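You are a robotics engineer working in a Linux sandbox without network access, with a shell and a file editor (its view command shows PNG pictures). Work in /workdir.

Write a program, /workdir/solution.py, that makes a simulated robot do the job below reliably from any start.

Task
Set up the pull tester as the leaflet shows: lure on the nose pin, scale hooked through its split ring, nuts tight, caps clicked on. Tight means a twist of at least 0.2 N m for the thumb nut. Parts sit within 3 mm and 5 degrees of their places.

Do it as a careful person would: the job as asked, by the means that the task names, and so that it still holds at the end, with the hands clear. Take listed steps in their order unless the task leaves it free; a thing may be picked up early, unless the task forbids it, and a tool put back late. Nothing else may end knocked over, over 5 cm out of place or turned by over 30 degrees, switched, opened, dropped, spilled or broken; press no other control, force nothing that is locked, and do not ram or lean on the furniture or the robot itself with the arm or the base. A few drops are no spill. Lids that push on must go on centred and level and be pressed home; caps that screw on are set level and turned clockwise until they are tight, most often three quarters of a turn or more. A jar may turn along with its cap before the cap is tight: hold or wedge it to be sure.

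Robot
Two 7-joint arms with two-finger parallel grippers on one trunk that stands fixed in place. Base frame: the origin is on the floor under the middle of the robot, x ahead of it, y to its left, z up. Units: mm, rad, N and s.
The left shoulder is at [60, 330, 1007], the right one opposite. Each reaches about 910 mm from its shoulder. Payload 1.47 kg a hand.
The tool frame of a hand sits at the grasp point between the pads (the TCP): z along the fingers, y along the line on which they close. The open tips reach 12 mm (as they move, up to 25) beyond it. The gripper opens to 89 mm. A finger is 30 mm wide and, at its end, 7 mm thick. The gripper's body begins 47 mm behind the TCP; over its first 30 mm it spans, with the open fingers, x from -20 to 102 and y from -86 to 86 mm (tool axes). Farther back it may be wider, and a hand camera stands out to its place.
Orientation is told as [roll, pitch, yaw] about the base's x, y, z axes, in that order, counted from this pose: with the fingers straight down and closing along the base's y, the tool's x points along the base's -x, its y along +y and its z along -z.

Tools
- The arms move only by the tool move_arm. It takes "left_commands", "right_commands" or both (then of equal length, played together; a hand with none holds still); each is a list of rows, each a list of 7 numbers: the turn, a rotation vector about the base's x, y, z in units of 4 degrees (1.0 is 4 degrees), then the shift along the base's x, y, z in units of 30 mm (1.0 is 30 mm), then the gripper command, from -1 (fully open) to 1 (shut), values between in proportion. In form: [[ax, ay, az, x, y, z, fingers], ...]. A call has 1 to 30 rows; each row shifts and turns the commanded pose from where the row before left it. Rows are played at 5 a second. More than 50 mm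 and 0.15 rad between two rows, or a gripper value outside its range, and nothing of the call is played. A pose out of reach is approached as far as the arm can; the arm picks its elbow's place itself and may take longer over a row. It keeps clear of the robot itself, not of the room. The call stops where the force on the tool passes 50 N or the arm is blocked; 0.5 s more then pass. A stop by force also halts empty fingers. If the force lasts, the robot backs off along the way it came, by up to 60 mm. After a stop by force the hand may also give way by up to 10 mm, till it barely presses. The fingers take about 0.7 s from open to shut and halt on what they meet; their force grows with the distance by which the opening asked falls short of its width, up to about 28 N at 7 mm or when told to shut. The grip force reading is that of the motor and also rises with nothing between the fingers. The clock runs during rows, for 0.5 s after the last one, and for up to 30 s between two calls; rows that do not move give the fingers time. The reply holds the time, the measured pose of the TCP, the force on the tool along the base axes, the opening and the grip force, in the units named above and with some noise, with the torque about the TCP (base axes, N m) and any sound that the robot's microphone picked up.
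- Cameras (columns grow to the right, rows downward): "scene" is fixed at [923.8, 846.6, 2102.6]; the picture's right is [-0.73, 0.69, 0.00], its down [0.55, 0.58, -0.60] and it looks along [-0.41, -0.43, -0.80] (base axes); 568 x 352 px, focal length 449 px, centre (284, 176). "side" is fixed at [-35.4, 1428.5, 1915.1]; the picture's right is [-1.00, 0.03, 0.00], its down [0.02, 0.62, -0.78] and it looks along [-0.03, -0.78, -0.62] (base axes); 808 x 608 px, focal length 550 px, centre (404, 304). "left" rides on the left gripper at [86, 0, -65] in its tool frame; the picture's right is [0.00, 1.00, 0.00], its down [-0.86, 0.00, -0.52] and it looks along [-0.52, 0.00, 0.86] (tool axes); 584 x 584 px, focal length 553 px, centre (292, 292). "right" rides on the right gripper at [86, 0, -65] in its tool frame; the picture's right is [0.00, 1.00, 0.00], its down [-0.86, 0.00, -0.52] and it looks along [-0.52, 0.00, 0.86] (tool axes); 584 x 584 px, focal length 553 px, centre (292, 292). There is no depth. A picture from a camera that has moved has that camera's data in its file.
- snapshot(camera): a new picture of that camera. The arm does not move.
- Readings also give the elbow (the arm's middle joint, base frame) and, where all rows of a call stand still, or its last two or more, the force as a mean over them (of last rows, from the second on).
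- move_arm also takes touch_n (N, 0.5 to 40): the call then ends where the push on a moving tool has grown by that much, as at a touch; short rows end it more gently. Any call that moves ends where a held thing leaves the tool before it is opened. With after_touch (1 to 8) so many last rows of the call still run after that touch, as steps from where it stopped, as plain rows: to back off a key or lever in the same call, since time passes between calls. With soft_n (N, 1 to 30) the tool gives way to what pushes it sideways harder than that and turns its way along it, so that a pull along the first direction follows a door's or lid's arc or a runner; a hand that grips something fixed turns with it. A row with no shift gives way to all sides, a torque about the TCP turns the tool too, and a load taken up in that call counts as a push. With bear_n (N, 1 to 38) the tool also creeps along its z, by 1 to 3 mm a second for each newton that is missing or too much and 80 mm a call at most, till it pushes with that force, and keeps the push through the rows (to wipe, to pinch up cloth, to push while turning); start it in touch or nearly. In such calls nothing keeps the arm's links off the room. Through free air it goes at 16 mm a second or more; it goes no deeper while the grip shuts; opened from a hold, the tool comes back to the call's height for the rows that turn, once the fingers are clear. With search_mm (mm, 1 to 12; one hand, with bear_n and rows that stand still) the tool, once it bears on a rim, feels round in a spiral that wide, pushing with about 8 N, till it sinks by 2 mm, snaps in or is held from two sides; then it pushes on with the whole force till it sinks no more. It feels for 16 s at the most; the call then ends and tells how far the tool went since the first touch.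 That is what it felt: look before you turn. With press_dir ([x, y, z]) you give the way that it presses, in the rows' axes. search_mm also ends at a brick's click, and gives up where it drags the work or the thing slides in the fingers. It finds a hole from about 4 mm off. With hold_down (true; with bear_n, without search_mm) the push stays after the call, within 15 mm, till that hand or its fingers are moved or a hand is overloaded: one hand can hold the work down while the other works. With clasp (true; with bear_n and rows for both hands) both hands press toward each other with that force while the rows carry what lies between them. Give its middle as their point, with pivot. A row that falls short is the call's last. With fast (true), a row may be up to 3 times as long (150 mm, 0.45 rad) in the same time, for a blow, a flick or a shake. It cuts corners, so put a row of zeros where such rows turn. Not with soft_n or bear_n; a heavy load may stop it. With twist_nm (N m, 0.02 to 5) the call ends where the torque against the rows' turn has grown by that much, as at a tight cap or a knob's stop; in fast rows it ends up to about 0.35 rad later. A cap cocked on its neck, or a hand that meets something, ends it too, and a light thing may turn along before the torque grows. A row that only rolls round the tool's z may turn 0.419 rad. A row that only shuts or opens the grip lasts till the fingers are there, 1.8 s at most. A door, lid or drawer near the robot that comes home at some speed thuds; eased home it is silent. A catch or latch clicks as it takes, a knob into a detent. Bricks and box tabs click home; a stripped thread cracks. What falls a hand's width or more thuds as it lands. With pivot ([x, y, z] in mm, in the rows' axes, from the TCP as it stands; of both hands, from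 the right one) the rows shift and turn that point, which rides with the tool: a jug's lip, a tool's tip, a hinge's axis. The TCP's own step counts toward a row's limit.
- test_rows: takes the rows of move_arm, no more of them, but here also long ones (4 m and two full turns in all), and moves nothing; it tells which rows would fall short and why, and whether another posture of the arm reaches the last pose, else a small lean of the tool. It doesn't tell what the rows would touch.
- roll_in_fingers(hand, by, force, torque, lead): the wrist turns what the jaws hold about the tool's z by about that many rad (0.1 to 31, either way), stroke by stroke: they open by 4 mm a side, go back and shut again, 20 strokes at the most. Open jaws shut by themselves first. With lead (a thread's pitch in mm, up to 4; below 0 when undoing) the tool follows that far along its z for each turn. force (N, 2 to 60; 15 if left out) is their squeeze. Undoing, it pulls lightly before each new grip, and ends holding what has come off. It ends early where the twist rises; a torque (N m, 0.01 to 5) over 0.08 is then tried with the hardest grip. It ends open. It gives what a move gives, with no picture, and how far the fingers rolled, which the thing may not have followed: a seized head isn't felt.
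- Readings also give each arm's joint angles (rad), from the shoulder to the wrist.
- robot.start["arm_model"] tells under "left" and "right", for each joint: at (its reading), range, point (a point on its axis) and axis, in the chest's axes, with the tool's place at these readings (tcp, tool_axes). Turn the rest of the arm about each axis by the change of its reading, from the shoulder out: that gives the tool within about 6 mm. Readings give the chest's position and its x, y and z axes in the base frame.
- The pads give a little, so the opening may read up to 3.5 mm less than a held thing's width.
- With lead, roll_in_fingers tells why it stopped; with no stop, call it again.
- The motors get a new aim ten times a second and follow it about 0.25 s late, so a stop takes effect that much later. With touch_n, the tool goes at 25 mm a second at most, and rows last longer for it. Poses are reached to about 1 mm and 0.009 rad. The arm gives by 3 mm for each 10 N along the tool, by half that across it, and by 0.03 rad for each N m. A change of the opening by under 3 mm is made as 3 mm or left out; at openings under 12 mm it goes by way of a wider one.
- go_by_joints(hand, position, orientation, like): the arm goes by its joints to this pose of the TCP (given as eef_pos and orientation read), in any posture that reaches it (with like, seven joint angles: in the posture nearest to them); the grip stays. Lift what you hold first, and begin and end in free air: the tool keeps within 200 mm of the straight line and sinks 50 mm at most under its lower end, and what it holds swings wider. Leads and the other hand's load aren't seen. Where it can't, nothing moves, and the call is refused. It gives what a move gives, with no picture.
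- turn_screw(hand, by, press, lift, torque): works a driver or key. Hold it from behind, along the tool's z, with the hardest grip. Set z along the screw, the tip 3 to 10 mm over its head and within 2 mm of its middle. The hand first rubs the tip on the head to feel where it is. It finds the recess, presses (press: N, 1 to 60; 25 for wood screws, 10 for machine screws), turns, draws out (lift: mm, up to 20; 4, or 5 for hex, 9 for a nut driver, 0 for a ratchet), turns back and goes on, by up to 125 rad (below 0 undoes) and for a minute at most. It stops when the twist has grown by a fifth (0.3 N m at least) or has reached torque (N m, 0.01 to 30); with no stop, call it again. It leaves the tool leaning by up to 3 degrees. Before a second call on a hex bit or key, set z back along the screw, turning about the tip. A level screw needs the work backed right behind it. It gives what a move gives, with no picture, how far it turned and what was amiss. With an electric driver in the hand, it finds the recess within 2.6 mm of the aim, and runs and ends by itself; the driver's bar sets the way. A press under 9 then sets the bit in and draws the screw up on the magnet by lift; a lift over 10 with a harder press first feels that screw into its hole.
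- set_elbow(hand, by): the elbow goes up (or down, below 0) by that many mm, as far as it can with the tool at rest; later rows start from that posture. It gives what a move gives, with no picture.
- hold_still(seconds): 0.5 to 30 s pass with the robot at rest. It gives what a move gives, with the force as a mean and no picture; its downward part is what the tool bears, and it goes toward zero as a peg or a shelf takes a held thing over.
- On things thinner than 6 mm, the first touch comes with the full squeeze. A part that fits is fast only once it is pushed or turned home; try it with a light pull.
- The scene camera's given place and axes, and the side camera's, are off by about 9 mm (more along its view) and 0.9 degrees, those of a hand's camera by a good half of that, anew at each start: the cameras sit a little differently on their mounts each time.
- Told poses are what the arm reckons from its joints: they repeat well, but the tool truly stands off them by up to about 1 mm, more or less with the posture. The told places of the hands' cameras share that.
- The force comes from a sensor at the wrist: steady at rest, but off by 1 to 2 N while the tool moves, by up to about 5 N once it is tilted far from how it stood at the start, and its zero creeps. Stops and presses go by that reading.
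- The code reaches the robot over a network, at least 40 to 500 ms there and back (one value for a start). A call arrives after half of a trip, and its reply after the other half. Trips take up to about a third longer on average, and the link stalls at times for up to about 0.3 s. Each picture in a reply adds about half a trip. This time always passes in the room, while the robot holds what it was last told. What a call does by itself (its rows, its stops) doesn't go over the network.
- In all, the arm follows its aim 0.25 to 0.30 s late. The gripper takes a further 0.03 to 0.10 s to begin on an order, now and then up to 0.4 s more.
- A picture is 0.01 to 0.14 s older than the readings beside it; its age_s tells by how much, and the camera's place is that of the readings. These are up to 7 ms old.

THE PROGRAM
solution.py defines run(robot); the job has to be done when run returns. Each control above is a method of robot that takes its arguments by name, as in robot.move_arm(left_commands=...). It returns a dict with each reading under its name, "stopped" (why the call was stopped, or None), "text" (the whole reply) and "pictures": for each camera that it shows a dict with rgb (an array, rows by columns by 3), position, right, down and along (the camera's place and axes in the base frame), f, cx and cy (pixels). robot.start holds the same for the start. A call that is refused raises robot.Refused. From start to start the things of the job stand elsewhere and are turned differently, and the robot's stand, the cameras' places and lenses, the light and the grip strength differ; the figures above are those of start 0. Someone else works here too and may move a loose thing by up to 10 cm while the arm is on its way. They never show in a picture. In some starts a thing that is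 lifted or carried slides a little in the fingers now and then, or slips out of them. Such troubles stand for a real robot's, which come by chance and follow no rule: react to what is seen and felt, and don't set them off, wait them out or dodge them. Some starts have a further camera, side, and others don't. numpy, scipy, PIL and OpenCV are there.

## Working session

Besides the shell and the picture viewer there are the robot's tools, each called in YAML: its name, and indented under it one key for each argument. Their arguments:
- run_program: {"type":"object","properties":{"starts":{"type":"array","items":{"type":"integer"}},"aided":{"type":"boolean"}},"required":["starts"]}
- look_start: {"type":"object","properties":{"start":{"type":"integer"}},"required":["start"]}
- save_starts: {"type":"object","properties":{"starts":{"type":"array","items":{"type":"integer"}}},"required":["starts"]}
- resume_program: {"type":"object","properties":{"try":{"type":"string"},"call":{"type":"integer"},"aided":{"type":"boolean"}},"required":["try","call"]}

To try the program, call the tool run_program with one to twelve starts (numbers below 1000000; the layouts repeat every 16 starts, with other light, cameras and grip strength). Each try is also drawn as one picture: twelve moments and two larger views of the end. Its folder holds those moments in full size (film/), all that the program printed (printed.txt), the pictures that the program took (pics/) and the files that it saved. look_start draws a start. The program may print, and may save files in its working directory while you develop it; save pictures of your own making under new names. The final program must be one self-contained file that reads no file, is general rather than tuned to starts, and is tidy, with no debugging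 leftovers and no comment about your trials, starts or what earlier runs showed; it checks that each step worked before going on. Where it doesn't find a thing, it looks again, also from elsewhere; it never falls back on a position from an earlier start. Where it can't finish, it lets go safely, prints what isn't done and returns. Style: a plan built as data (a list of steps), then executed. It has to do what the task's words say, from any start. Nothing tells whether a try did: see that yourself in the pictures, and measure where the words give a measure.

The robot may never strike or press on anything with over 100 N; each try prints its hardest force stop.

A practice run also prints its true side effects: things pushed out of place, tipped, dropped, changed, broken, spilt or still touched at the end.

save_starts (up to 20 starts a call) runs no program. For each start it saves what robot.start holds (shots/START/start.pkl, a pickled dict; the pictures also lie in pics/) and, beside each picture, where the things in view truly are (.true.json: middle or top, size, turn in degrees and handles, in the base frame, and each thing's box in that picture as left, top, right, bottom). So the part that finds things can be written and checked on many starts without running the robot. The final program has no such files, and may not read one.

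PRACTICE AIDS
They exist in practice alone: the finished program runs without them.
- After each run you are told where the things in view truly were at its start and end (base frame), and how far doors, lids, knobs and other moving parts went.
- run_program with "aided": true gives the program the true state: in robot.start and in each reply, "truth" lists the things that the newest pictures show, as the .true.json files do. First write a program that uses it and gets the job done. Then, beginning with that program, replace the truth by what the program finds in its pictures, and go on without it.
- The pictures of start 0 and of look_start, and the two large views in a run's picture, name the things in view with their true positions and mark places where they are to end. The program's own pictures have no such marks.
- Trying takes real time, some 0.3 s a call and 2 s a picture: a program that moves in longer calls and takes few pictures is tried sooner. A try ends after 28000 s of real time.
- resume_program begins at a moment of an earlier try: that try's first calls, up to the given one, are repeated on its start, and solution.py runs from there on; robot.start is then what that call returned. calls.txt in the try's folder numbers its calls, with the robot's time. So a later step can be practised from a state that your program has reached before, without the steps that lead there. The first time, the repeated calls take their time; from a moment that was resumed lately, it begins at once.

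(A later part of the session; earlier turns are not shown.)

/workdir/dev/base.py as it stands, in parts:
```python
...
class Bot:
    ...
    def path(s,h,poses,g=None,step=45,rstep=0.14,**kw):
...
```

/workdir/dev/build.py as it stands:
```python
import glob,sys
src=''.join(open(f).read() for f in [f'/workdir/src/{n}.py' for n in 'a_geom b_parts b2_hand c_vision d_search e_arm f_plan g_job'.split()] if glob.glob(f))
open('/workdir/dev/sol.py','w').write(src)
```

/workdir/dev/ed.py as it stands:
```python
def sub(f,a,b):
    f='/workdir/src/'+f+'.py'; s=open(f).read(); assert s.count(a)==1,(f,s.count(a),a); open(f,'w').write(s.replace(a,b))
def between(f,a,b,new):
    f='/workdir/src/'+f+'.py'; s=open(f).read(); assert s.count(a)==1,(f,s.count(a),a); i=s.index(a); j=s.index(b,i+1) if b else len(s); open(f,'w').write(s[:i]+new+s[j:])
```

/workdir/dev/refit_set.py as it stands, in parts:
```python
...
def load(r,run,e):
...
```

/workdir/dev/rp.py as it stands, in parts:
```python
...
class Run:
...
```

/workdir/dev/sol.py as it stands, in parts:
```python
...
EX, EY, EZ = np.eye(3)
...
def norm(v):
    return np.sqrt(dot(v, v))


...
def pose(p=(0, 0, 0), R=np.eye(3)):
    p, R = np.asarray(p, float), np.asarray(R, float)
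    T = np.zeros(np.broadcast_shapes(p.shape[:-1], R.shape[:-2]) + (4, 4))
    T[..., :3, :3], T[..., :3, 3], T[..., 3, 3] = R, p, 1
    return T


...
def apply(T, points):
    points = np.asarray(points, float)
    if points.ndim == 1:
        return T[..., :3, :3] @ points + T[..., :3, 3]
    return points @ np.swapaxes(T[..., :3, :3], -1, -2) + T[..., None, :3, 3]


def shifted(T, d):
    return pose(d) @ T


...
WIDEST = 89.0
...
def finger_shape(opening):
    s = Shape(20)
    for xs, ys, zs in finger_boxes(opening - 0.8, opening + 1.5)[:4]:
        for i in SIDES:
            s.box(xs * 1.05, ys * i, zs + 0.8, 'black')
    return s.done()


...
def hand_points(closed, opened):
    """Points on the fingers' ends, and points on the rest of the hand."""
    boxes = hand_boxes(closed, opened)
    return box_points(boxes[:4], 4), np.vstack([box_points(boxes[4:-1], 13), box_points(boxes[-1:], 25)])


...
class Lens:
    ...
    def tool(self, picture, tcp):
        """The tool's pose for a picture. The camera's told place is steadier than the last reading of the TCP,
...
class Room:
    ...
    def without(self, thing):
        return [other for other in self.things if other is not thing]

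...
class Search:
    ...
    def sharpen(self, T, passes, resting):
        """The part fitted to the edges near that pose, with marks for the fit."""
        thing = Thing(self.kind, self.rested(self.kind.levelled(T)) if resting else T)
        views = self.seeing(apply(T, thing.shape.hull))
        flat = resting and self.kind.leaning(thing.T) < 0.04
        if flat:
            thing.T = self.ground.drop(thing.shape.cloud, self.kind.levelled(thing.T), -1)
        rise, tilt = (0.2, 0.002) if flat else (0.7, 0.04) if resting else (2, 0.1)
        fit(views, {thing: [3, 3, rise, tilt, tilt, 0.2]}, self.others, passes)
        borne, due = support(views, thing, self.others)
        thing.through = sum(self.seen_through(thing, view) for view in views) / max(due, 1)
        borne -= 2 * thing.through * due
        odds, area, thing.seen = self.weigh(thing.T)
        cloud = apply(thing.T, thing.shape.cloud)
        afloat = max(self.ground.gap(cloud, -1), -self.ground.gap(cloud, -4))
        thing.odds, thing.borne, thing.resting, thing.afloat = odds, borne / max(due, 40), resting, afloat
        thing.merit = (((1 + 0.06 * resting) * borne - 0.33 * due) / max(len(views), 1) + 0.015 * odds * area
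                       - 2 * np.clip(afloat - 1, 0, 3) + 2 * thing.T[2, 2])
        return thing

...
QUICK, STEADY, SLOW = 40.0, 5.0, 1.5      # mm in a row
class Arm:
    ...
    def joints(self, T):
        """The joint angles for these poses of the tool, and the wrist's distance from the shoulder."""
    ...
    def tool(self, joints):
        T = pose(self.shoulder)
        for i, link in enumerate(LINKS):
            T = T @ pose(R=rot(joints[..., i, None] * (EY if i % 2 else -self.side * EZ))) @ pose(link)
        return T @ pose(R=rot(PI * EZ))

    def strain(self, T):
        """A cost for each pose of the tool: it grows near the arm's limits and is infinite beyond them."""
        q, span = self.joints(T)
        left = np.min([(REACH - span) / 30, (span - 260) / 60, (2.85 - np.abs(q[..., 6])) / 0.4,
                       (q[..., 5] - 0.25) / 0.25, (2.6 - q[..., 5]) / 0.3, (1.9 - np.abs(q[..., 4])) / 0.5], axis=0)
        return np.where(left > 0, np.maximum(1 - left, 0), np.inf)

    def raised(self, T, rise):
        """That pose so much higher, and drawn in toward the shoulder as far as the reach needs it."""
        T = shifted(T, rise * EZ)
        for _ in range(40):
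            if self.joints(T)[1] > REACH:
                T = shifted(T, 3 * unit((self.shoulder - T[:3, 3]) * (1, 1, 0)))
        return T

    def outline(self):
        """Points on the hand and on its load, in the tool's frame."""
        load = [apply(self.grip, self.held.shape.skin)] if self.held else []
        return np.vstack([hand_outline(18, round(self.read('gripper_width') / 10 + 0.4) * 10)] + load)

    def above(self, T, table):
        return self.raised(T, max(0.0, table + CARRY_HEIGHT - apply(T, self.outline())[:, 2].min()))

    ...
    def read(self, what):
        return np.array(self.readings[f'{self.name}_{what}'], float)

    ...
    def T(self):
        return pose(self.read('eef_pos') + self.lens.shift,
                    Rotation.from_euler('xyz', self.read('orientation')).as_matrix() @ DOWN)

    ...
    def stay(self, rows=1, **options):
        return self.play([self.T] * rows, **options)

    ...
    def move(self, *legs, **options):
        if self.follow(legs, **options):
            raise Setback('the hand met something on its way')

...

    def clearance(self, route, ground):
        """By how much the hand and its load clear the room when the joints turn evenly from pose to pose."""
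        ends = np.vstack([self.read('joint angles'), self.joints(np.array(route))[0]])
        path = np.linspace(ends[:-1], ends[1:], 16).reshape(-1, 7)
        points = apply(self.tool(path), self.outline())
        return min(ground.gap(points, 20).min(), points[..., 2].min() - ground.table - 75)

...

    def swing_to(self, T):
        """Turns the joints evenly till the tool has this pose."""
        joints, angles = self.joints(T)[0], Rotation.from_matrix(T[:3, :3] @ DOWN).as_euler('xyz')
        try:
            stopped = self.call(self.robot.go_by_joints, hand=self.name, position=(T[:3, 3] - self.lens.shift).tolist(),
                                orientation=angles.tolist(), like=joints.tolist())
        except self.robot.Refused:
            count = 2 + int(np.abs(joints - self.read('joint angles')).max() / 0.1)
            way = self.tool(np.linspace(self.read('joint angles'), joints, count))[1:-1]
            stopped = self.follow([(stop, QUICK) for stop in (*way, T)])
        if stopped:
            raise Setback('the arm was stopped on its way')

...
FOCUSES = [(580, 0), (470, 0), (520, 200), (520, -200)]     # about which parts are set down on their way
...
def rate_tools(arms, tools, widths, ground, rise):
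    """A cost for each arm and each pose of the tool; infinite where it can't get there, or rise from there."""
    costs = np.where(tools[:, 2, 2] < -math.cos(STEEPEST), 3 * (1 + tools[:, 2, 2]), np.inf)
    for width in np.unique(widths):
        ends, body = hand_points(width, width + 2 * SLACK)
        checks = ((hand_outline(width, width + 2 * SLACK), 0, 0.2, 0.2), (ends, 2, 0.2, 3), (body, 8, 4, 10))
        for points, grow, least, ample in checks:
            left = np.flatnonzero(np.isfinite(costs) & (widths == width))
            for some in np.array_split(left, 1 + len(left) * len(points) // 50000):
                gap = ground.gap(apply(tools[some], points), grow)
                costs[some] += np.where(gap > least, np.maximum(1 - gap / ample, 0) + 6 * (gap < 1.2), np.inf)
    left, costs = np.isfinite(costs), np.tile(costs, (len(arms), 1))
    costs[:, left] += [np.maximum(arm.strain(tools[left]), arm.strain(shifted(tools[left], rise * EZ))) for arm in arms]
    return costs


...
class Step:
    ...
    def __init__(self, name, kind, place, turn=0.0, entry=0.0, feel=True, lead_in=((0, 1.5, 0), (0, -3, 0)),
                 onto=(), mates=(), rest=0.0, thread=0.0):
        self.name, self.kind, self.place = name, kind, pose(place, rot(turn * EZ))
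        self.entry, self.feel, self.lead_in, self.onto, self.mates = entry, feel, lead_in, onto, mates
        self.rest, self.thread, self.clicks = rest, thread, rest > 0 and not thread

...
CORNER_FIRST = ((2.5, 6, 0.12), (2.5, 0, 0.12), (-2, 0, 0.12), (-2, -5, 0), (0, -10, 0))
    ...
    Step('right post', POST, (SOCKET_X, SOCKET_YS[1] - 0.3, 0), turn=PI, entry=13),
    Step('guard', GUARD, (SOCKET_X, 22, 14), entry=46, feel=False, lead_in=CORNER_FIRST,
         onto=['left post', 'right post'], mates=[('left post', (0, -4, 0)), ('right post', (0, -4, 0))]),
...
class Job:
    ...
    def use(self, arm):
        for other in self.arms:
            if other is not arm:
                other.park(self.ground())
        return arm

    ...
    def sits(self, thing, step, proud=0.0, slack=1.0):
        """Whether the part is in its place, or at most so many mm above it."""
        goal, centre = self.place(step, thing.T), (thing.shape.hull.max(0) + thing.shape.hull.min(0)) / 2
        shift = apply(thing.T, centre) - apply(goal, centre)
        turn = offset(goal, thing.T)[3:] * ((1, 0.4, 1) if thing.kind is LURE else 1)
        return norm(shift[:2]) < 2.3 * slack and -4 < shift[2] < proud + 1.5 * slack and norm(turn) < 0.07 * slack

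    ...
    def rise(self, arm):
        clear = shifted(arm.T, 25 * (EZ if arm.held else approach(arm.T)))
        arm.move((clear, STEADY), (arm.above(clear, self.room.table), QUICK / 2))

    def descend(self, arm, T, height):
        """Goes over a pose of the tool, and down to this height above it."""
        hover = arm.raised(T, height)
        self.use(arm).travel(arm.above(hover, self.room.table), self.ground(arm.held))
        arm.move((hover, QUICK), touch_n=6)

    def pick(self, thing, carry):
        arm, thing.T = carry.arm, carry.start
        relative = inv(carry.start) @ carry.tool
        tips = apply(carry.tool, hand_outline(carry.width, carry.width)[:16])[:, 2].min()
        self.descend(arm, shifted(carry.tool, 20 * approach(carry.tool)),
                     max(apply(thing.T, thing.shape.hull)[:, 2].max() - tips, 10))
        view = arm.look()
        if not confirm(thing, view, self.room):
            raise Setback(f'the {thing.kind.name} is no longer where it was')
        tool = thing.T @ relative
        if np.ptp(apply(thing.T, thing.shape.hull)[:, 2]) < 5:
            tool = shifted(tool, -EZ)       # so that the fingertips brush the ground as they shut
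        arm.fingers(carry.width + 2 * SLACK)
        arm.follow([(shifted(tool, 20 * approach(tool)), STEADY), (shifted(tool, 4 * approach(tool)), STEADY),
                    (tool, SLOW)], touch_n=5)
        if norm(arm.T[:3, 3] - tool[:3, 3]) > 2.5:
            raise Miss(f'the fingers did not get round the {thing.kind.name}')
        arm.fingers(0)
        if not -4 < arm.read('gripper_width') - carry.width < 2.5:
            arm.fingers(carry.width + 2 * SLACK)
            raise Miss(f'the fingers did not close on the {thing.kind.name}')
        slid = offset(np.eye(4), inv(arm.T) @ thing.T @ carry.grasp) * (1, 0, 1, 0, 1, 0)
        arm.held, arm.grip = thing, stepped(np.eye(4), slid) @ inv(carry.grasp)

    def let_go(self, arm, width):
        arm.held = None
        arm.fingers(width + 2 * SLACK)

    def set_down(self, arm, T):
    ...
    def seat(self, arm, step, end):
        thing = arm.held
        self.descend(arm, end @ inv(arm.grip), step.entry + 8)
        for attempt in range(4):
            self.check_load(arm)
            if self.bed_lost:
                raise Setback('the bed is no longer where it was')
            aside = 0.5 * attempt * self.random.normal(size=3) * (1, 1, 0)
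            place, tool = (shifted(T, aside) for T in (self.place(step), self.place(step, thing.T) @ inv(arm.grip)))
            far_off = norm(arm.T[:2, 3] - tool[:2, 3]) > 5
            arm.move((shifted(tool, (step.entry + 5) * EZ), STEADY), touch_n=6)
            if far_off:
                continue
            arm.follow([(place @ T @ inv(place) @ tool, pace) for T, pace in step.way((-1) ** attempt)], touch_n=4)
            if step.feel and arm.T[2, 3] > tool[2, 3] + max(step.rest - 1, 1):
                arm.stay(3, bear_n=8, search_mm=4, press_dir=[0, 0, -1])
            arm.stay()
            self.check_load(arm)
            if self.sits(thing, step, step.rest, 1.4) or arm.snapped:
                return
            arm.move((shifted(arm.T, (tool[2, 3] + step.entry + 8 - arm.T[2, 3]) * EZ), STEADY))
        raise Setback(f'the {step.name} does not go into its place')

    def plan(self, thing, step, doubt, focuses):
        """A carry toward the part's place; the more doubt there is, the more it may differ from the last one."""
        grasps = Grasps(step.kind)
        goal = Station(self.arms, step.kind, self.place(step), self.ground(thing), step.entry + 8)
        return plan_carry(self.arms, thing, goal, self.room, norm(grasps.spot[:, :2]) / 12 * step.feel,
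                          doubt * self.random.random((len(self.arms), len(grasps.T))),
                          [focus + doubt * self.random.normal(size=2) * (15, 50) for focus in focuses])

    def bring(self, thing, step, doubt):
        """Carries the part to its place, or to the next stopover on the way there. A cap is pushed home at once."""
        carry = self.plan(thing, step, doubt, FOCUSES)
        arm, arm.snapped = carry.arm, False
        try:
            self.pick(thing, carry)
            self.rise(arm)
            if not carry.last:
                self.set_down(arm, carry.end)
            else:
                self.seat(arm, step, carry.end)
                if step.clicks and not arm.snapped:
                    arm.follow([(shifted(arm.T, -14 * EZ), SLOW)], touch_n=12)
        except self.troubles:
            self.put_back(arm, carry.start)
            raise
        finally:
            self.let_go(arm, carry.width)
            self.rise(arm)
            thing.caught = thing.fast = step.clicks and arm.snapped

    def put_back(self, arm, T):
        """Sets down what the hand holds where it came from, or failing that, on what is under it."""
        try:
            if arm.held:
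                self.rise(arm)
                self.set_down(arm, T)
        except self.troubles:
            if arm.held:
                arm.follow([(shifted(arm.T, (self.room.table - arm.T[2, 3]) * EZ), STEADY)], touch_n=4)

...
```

```bash
cd /workdir/dev; cat > /tmp/e3.py <<'EOF'
import sys; sys.path.insert(0,'/workdir/dev')
from ed import *
between('e_arm',"    def clearance(self, route, ground):","    def swing_to(self",'''    def hazard(self, route, ground):
        """The lack of room for the hand and its load, summed along the way, as the joints turn from pose to pose."""
        ends = np.vstack([self.read('joint angles'), self.joints(np.array(route))[0]])
        points = apply(self.tool(np.linspace(ends[:-1], ends[1:], 20)), self.outline())
        lack = 15 - np.minimum(ground.gap(points, 20), points[..., 2].min(-1) - ground.table - 75)
        return (np.maximum(lack[1:], 0) * norm(np.diff(points, axis=0)).max(-1)).sum() / 30

    def travel(self, T, ground):
        """Goes there through free air: straight, or else by way of higher poses."""
        def detours(T):
            return [], [self.raised(T, 60)], [self.raised(shifted(T, -120 * EX * (T[0, 3] > 500)), 130)]

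        least, best = self.hazard([T], ground), []
        for lift, first, last in itertools.product((0, 0.2, 0.4), detours(self.T), detours(T)):
            line = np.linspace(*self.joints(np.array([[self.T, *first][-1], [*last, T][0]]))[0], 5)[1:-1]
            stops = first + (list(self.tool(line - lift * np.eye(7)[1])) if lift else []) + last
            if 0 < 3 * len(stops) < least and np.isfinite(self.strain(np.array(stops))).all():
                cost = self.hazard([*stops, T], ground) + 3 * len(stops)
                least, best = min((least, best), (cost, stops), key=operator.itemgetter(0))
        for stop in (*best, T):
            self.swing_to(stop)
        self.stay()

''')
sub('f_plan',"""                gap = ground.gap(apply(tools[some], points), grow)
                costs[some] += np.where(gap > least, np.maximum(1 - gap / ample, 0) + 6 * (gap < 1.2), np.inf)
""","""                placed = apply(tools[some], points)
                gap, crowded = ground.gap(placed, grow), grow and ground.gap(placed, grow + 7) < -8
                costs[some] += np.where(gap > least, np.maximum(1 - gap / ample, 0) + 6 * (gap < 1.2) + crowded, np.inf)
""")
between('g_job',"    def descend(self, arm, T, height):","    def pick(self",'''    def descend(self, arm, T, height):
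        """Goes over a pose of the tool and down to this height above it, or as far as open fingers have room."""
        hover, ground = arm.raised(T, height), self.ground(arm.held)
        if not arm.held:
            hover = arm.raised(hover, max(0, 8 - ground.gap(apply(hover, np.vstack(hand_points(0, WIDEST))), 6)))
        self.use(arm).travel(arm.above(hover, self.room.table), ground)
        arm.move((hover, QUICK), touch_n=6)

''')
between('g_job',"    def bring(self, thing, step, doubt):","    def put_back(self",'''    def bring(self, thing, step, doubt):
        """Carries the part to its place, or to the next stopover on the way there."""
        carry = self.plan(thing, step, doubt, FOCUSES)
        arm, arm.snapped = carry.arm, False
        try:
            self.pick(thing, carry)
            self.rise(arm)
            if carry.last:
                self.seat(arm, step, carry.end)
            else:
                self.set_down(arm, carry.end)
        except self.troubles:
            self.put_back(arm, carry.start)
            raise
        finally:
            self.let_go(arm, carry.width)
            self.rise(arm)
            thing.caught = step.clicks and arm.snapped

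''')
sub('g_job',"if self.sits(thing, step, step.rest, 1.4) or arm.snapped:","if self.sits(thing, step, step.rest + step.glide, 1.4) or arm.snapped:")
sub('g_job',"""    rest: how far above its place it may come to rest, till it is screwed down (by `thread` mm) or pressed home.\"\"\"""",
"""    rest: how far above its place it may come to rest, till it is screwed down (by `thread` mm) or pressed home;
    glide: how far above its place it may be let go, to glide down by itself.\"\"\"""")
sub('g_job',"onto=(), mates=(), rest=0.0, thread=0.0):","onto=(), mates=(), rest=0.0, thread=0.0, glide=0.0):")
sub('g_job',"self.rest, self.thread, self.clicks = rest, thread, rest > 0 and not thread","self.rest, self.thread, self.glide, self.clicks = rest, thread, glide, rest > 0 and not thread")
sub('g_job',"entry=46, feel=False, lead_in=CORNER_FIRST,","entry=46, feel=False, lead_in=CORNER_FIRST, glide=16,")
sub('d_search',"rise, tilt = (0.2, 0.002) if flat else","rise, tilt = (0.01 if self.kind.sheet else 0.2, 0.002) if flat else")
EOF
python3 /tmp/e3.py; python3 build.py; ./x 560 <<'EOF'
from refit_set import *
def run_all(runs,fn):
    out=[]
    for run in runs:
        r=CACHE.setdefault(run,None) or Run(run); 
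        E=[e for e in r.E if e['what']=='hand' and e['step']=='guard']
        for e in E:
            j,V=load(r,run,e); t=j.room.things[e['thing']]
            out.append((run,e['state']['n'],V[0],t.T,j.room.without(t),[x for x in D.truth if x['name']=='amber guard']))
    return out
CACHE={}
runs=[os.path.basename(p) for p in sorted(glob.glob('/workdir/runs/01[45]_*'))]
R=run_all(runs,None)
pickle.dump([(a,n,dict(T=v.told,rgb=v.rgb,f=v.f,c=v.centre,lens=(v.lens.mount,v.lens.shift),hand=[k for k in range(90) if finger_shape(k) is v.hand][0]),T,[(o.kind.name,o.T) for o in O],tr) for a,n,v,T,O,tr in R],open('/tmp/gh.pkl','wb'))
print(len(R))
EOF
```

```text
57
```

```bash
cd /workdir && ls && wc -l src/* && ls runs | tail -20
```

```text
data
dev
pics
runs
shots
solution.py
src
start0
tab.py
   273 src/a_geom.py
    62 src/b2_hand.py
   195 src/b_parts.py
   206 src/c_vision.py
   416 src/d_search.py
   192 src/e_arm.py
   275 src/f_plan.py
   479 src/g_job.py
  2098 total
013_start12
013_start14
013_start5
013_start8
014_start13
014_start33
014_start34
014_start35
014_start36
014_start39
014_start41
014_start46
015_start22
015_start26
015_start31
015_start37
015_start40
015_start44
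015_start45
015_start48
```

```bash
cd /workdir && cat src/e_arm.py
```

```text
# ---------------------------------------------------------------------------
# The arms
# ---------------------------------------------------------------------------

class Setback(Exception):
    """Something did not go as it should; the step is taken up again from a new look."""


class Miss(Setback):
    """The fingers can't get hold of the part as it lies."""


class Slip(Setback):
    """The part has left the fingers."""


class Impasse(Exception):
    """The job can't go on."""


DOWN = np.diag([-1.0, 1.0, -1.0])
SHOULDER = (60, 330, 0)
LINKS = np.array([(0, 0, 0), (0, 0, 293), (52.5, 0, 0), (-77.5, 0, 342.5), (0, 0, 0), (-76, 0, 97), (0, 0, 149.8)])
REACH = 642.0               # of the wrist from the shoulder
STEEPEST = 1.1              # lean of the tool
CARRY_HEIGHT = 115.0        # over the table, for the lowest point of a hand and its load
QUICK, STEADY, SLOW = 40.0, 5.0, 1.5      # mm in a row


class Arm:
    def __init__(self, robot, name, readings):
        self.robot, self.name, self.readings = robot, name, readings
        self.side = 1 if name == 'left' else -1
        self.shoulder = readings['chest position'] + np.multiply(SHOULDER, (1, self.side, 1))
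        self.lens = Lens()
        self.opening, self.parked, self.snapped = WIDEST, False, False
        self.held = self.grip = None        # the thing in the fingers, and its pose in the tool's frame

    # -- geometry, for postures with the elbow straight up

    def joints(self, T):
        """The joint angles for these poses of the tool, and the wrist's distance from the shoulder."""
        upper, fore = LINKS[1] + LINKS[2], LINKS[3]
        a, b, z = norm(upper), norm(fore), T[..., :3, 2]
        flange = T[..., :3, 3] - (LINKS[5] + LINKS[6])[2] * z - self.shoulder
        along = unit(flange)
        for _ in range(8):
            aside = unit(dot(along, z)[..., None] * z - along)
            wrist = flange - LINKS[5, 0] * aside
            span = np.clip(norm(wrist), 100, a + b - 0.01)
            heading, slope = np.arctan2(wrist[..., 1], wrist[..., 0]), np.arccos(unit(wrist)[..., 2])
            lift = slope - np.arccos((a * a + span ** 2 - b * b) / (2 * a * span)) - math.atan2(upper[0], upper[2])
            drop = slope + np.arccos((b * b + span ** 2 - a * a) / (2 * b * span)) - math.atan2(fore[0], fore[2])
            along = np.stack([np.sin(drop) * np.cos(heading), np.sin(drop) * np.sin(heading), np.cos(drop)], -1)
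        elbow, bend, x = np.stack([-np.sin(heading), np.cos(heading), 0 * heading], -1), np.cross(z, aside), T[..., :3, 0]
        twist = np.arctan2(dot(np.cross(elbow, bend), along), dot(elbow, bend))
        roll = np.arctan2(dot(np.cross(x, aside), z), -dot(aside, x))
        return np.stack([-self.side * heading, lift, 0 * lift, drop - lift, -self.side * twist,
                         np.arccos(np.clip(dot(along, z), -1, 1)), -self.side * roll], -1), norm(wrist)

    def tool(self, joints):
        T = pose(self.shoulder)
        for i, link in enumerate(LINKS):
            T = T @ pose(R=rot(joints[..., i, None] * (EY if i % 2 else -self.side * EZ))) @ pose(link)
        return T @ pose(R=rot(PI * EZ))

    def strain(self, T):
        """A cost for each pose of the tool: it grows near the arm's limits and is infinite beyond them."""
        q, span = self.joints(T)
        left = np.min([(REACH - span) / 30, (span - 260) / 60, (2.85 - np.abs(q[..., 6])) / 0.4,
                       (q[..., 5] - 0.25) / 0.25, (2.6 - q[..., 5]) / 0.3, (1.9 - np.abs(q[..., 4])) / 0.5], axis=0)
        return np.where(left > 0, np.maximum(1 - left, 0), np.inf)

    def raised(self, T, rise):
        """That pose so much higher, and drawn in toward the shoulder as far as the reach needs it."""
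        T = shifted(T, rise * EZ)
        for _ in range(40):
            if self.joints(T)[1] > REACH:
                T = shifted(T, 3 * unit((self.shoulder - T[:3, 3]) * (1, 1, 0)))
        return T

    def outline(self):
        """Points on the hand and on its load, in the tool's frame."""
        load = [apply(self.grip, self.held.shape.skin)] if self.held else []
        return np.vstack([hand_outline(18, round(self.read('gripper_width') / 10 + 0.4) * 10)] + load)

    def above(self, T, table):
        return self.raised(T, max(0.0, table + CARRY_HEIGHT - apply(T, self.outline())[:, 2].min()))

    # -- readings

    def read(self, what):
        return np.array(self.readings[f'{self.name}_{what}'], float)

    @property
    def T(self):
        return pose(self.read('eef_pos') + self.lens.shift,
                    Rotation.from_euler('xyz', self.read('orientation')).as_matrix() @ DOWN)

    def listen(self, reply):
        self.snapped |= 'snap' in reply['text'].partition('heard')[2]
        return reply

    def look(self):
        picture = self.listen(self.robot.snapshot(camera=self.name))['pictures'][self.name]
        return View(picture, self.lens, self.lens.tool(picture, self.read('eef_pos')), self.read('gripper_width'))

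    # -- moves

    def call(self, control, **arguments):
        """Runs a control, and tells whether it was stopped."""
        self.parked = False
        self.readings.update(self.listen(control(**arguments)))
        if self.held:
            self.held.T = self.T @ self.grip
            if self.read('gripper_width') < min(hold[1] for hold in self.held.kind.holds) * 0.5:
                thing, self.held = self.held, None
                raise Slip(f'the {thing.kind.name} slipped out of the fingers')
        return bool(self.readings['stopped'])

    def play(self, poses, **options):
        """Plays one row for each pose, and tells whether they were stopped."""
        grip = 1 - 2 * self.opening / WIDEST
        rows = [np.round([*rotvec(B[:3, :3] @ A[:3, :3].T) / math.radians(4), *(B - A)[:3, 3] / 30, grip], 5).tolist()
                for A, B in itertools.pairwise([self.T, *poses])]
        return any(self.call(self.robot.move_arm, **{f'{self.name}_commands': rows[i:i + 30]}, **options)
                   for i in range(0, len(rows), 30))

    def stay(self, rows=1, **options):
        return self.play([self.T] * rows, **options)

    def follow(self, legs, **options):
        """Goes in straight lines through (pose, mm in a row) pairs, and tells whether it was stopped."""
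        poses, at = [], self.T
        for T, pace in legs:
            turn, shift = rotvec(T[:3, :3] @ at[:3, :3].T), T[:3, 3] - at[:3, 3]
            count = math.ceil(max(norm(shift) / pace, norm(turn) / min(0.14, pace / 50), 0.1))
            poses += [pose(at[:3, 3] + share * shift, rot(share * turn) @ at[:3, :3])
                      for share in np.arange(1, count + 1) / count]
            at = T
        return self.play(poses, **options)

    def move(self, *legs, **options):
        if self.follow(legs, **options):
            raise Setback('the hand met something on its way')

    def fingers(self, opening):
        self.opening = min(opening, WIDEST)
        self.stay()

    def hazard(self, route, ground):
        """The lack of room for the hand and its load, summed along the way, as the joints turn from pose to pose."""
        ends = np.vstack([self.read('joint angles'), self.joints(np.array(route))[0]])
        points = apply(self.tool(np.linspace(ends[:-1], ends[1:], 20)), self.outline())
        lack = 15 - np.minimum(ground.gap(points, 20), points[..., 2].min(-1) - ground.table - 75)
        return (np.maximum(lack[1:], 0) * norm(np.diff(points, axis=0)).max(-1)).sum() / 30

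    def travel(self, T, ground):
        """Goes there through free air: straight, or else by way of higher poses."""
        def detours(T):
            return [], [self.raised(T, 60)], [self.raised(shifted(T, -120 * EX * (T[0, 3] > 500)), 130)]

        least, best = self.hazard([T], ground), []
        for lift, first, last in itertools.product((0, 0.2, 0.4), detours(self.T), detours(T)):
            line = np.linspace(*self.joints(np.array([[self.T, *first][-1], [*last, T][0]]))[0], 5)[1:-1]
            stops = first + (list(self.tool(line - lift * np.eye(7)[1])) if lift else []) + last
            if 0 < 3 * len(stops) < least and np.isfinite(self.strain(np.array(stops))).all():
                cost = self.hazard([*stops, T], ground) + 3 * len(stops)
                least, best = min((least, best), (cost, stops), key=operator.itemgetter(0))
        for stop in (*best, T):
            self.swing_to(stop)
        self.stay()

    def swing_to(self, T):
        """Turns the joints evenly till the tool has this pose."""
        joints, angles = self.joints(T)[0], Rotation.from_matrix(T[:3, :3] @ DOWN).as_euler('xyz')
        try:
            stopped = self.call(self.robot.go_by_joints, hand=self.name, position=(T[:3, 3] - self.lens.shift).tolist(),
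                                orientation=angles.tolist(), like=joints.tolist())
        except self.robot.Refused:
            count = 2 + int(np.abs(joints - self.read('joint angles')).max() / 0.1)
            way = self.tool(np.linspace(self.read('joint angles'), joints, count))[1:-1]
            stopped = self.follow([(stop, QUICK) for stop in (*way, T)])
        if stopped:
            raise Setback('the arm was stopped on its way')

    def park(self, ground):
        if not self.parked:
            self.travel(pose(self.shoulder + (330, 60 * self.side, 80), rot(PI * EZ) @ DOWN), ground)
            self.parked = True
```

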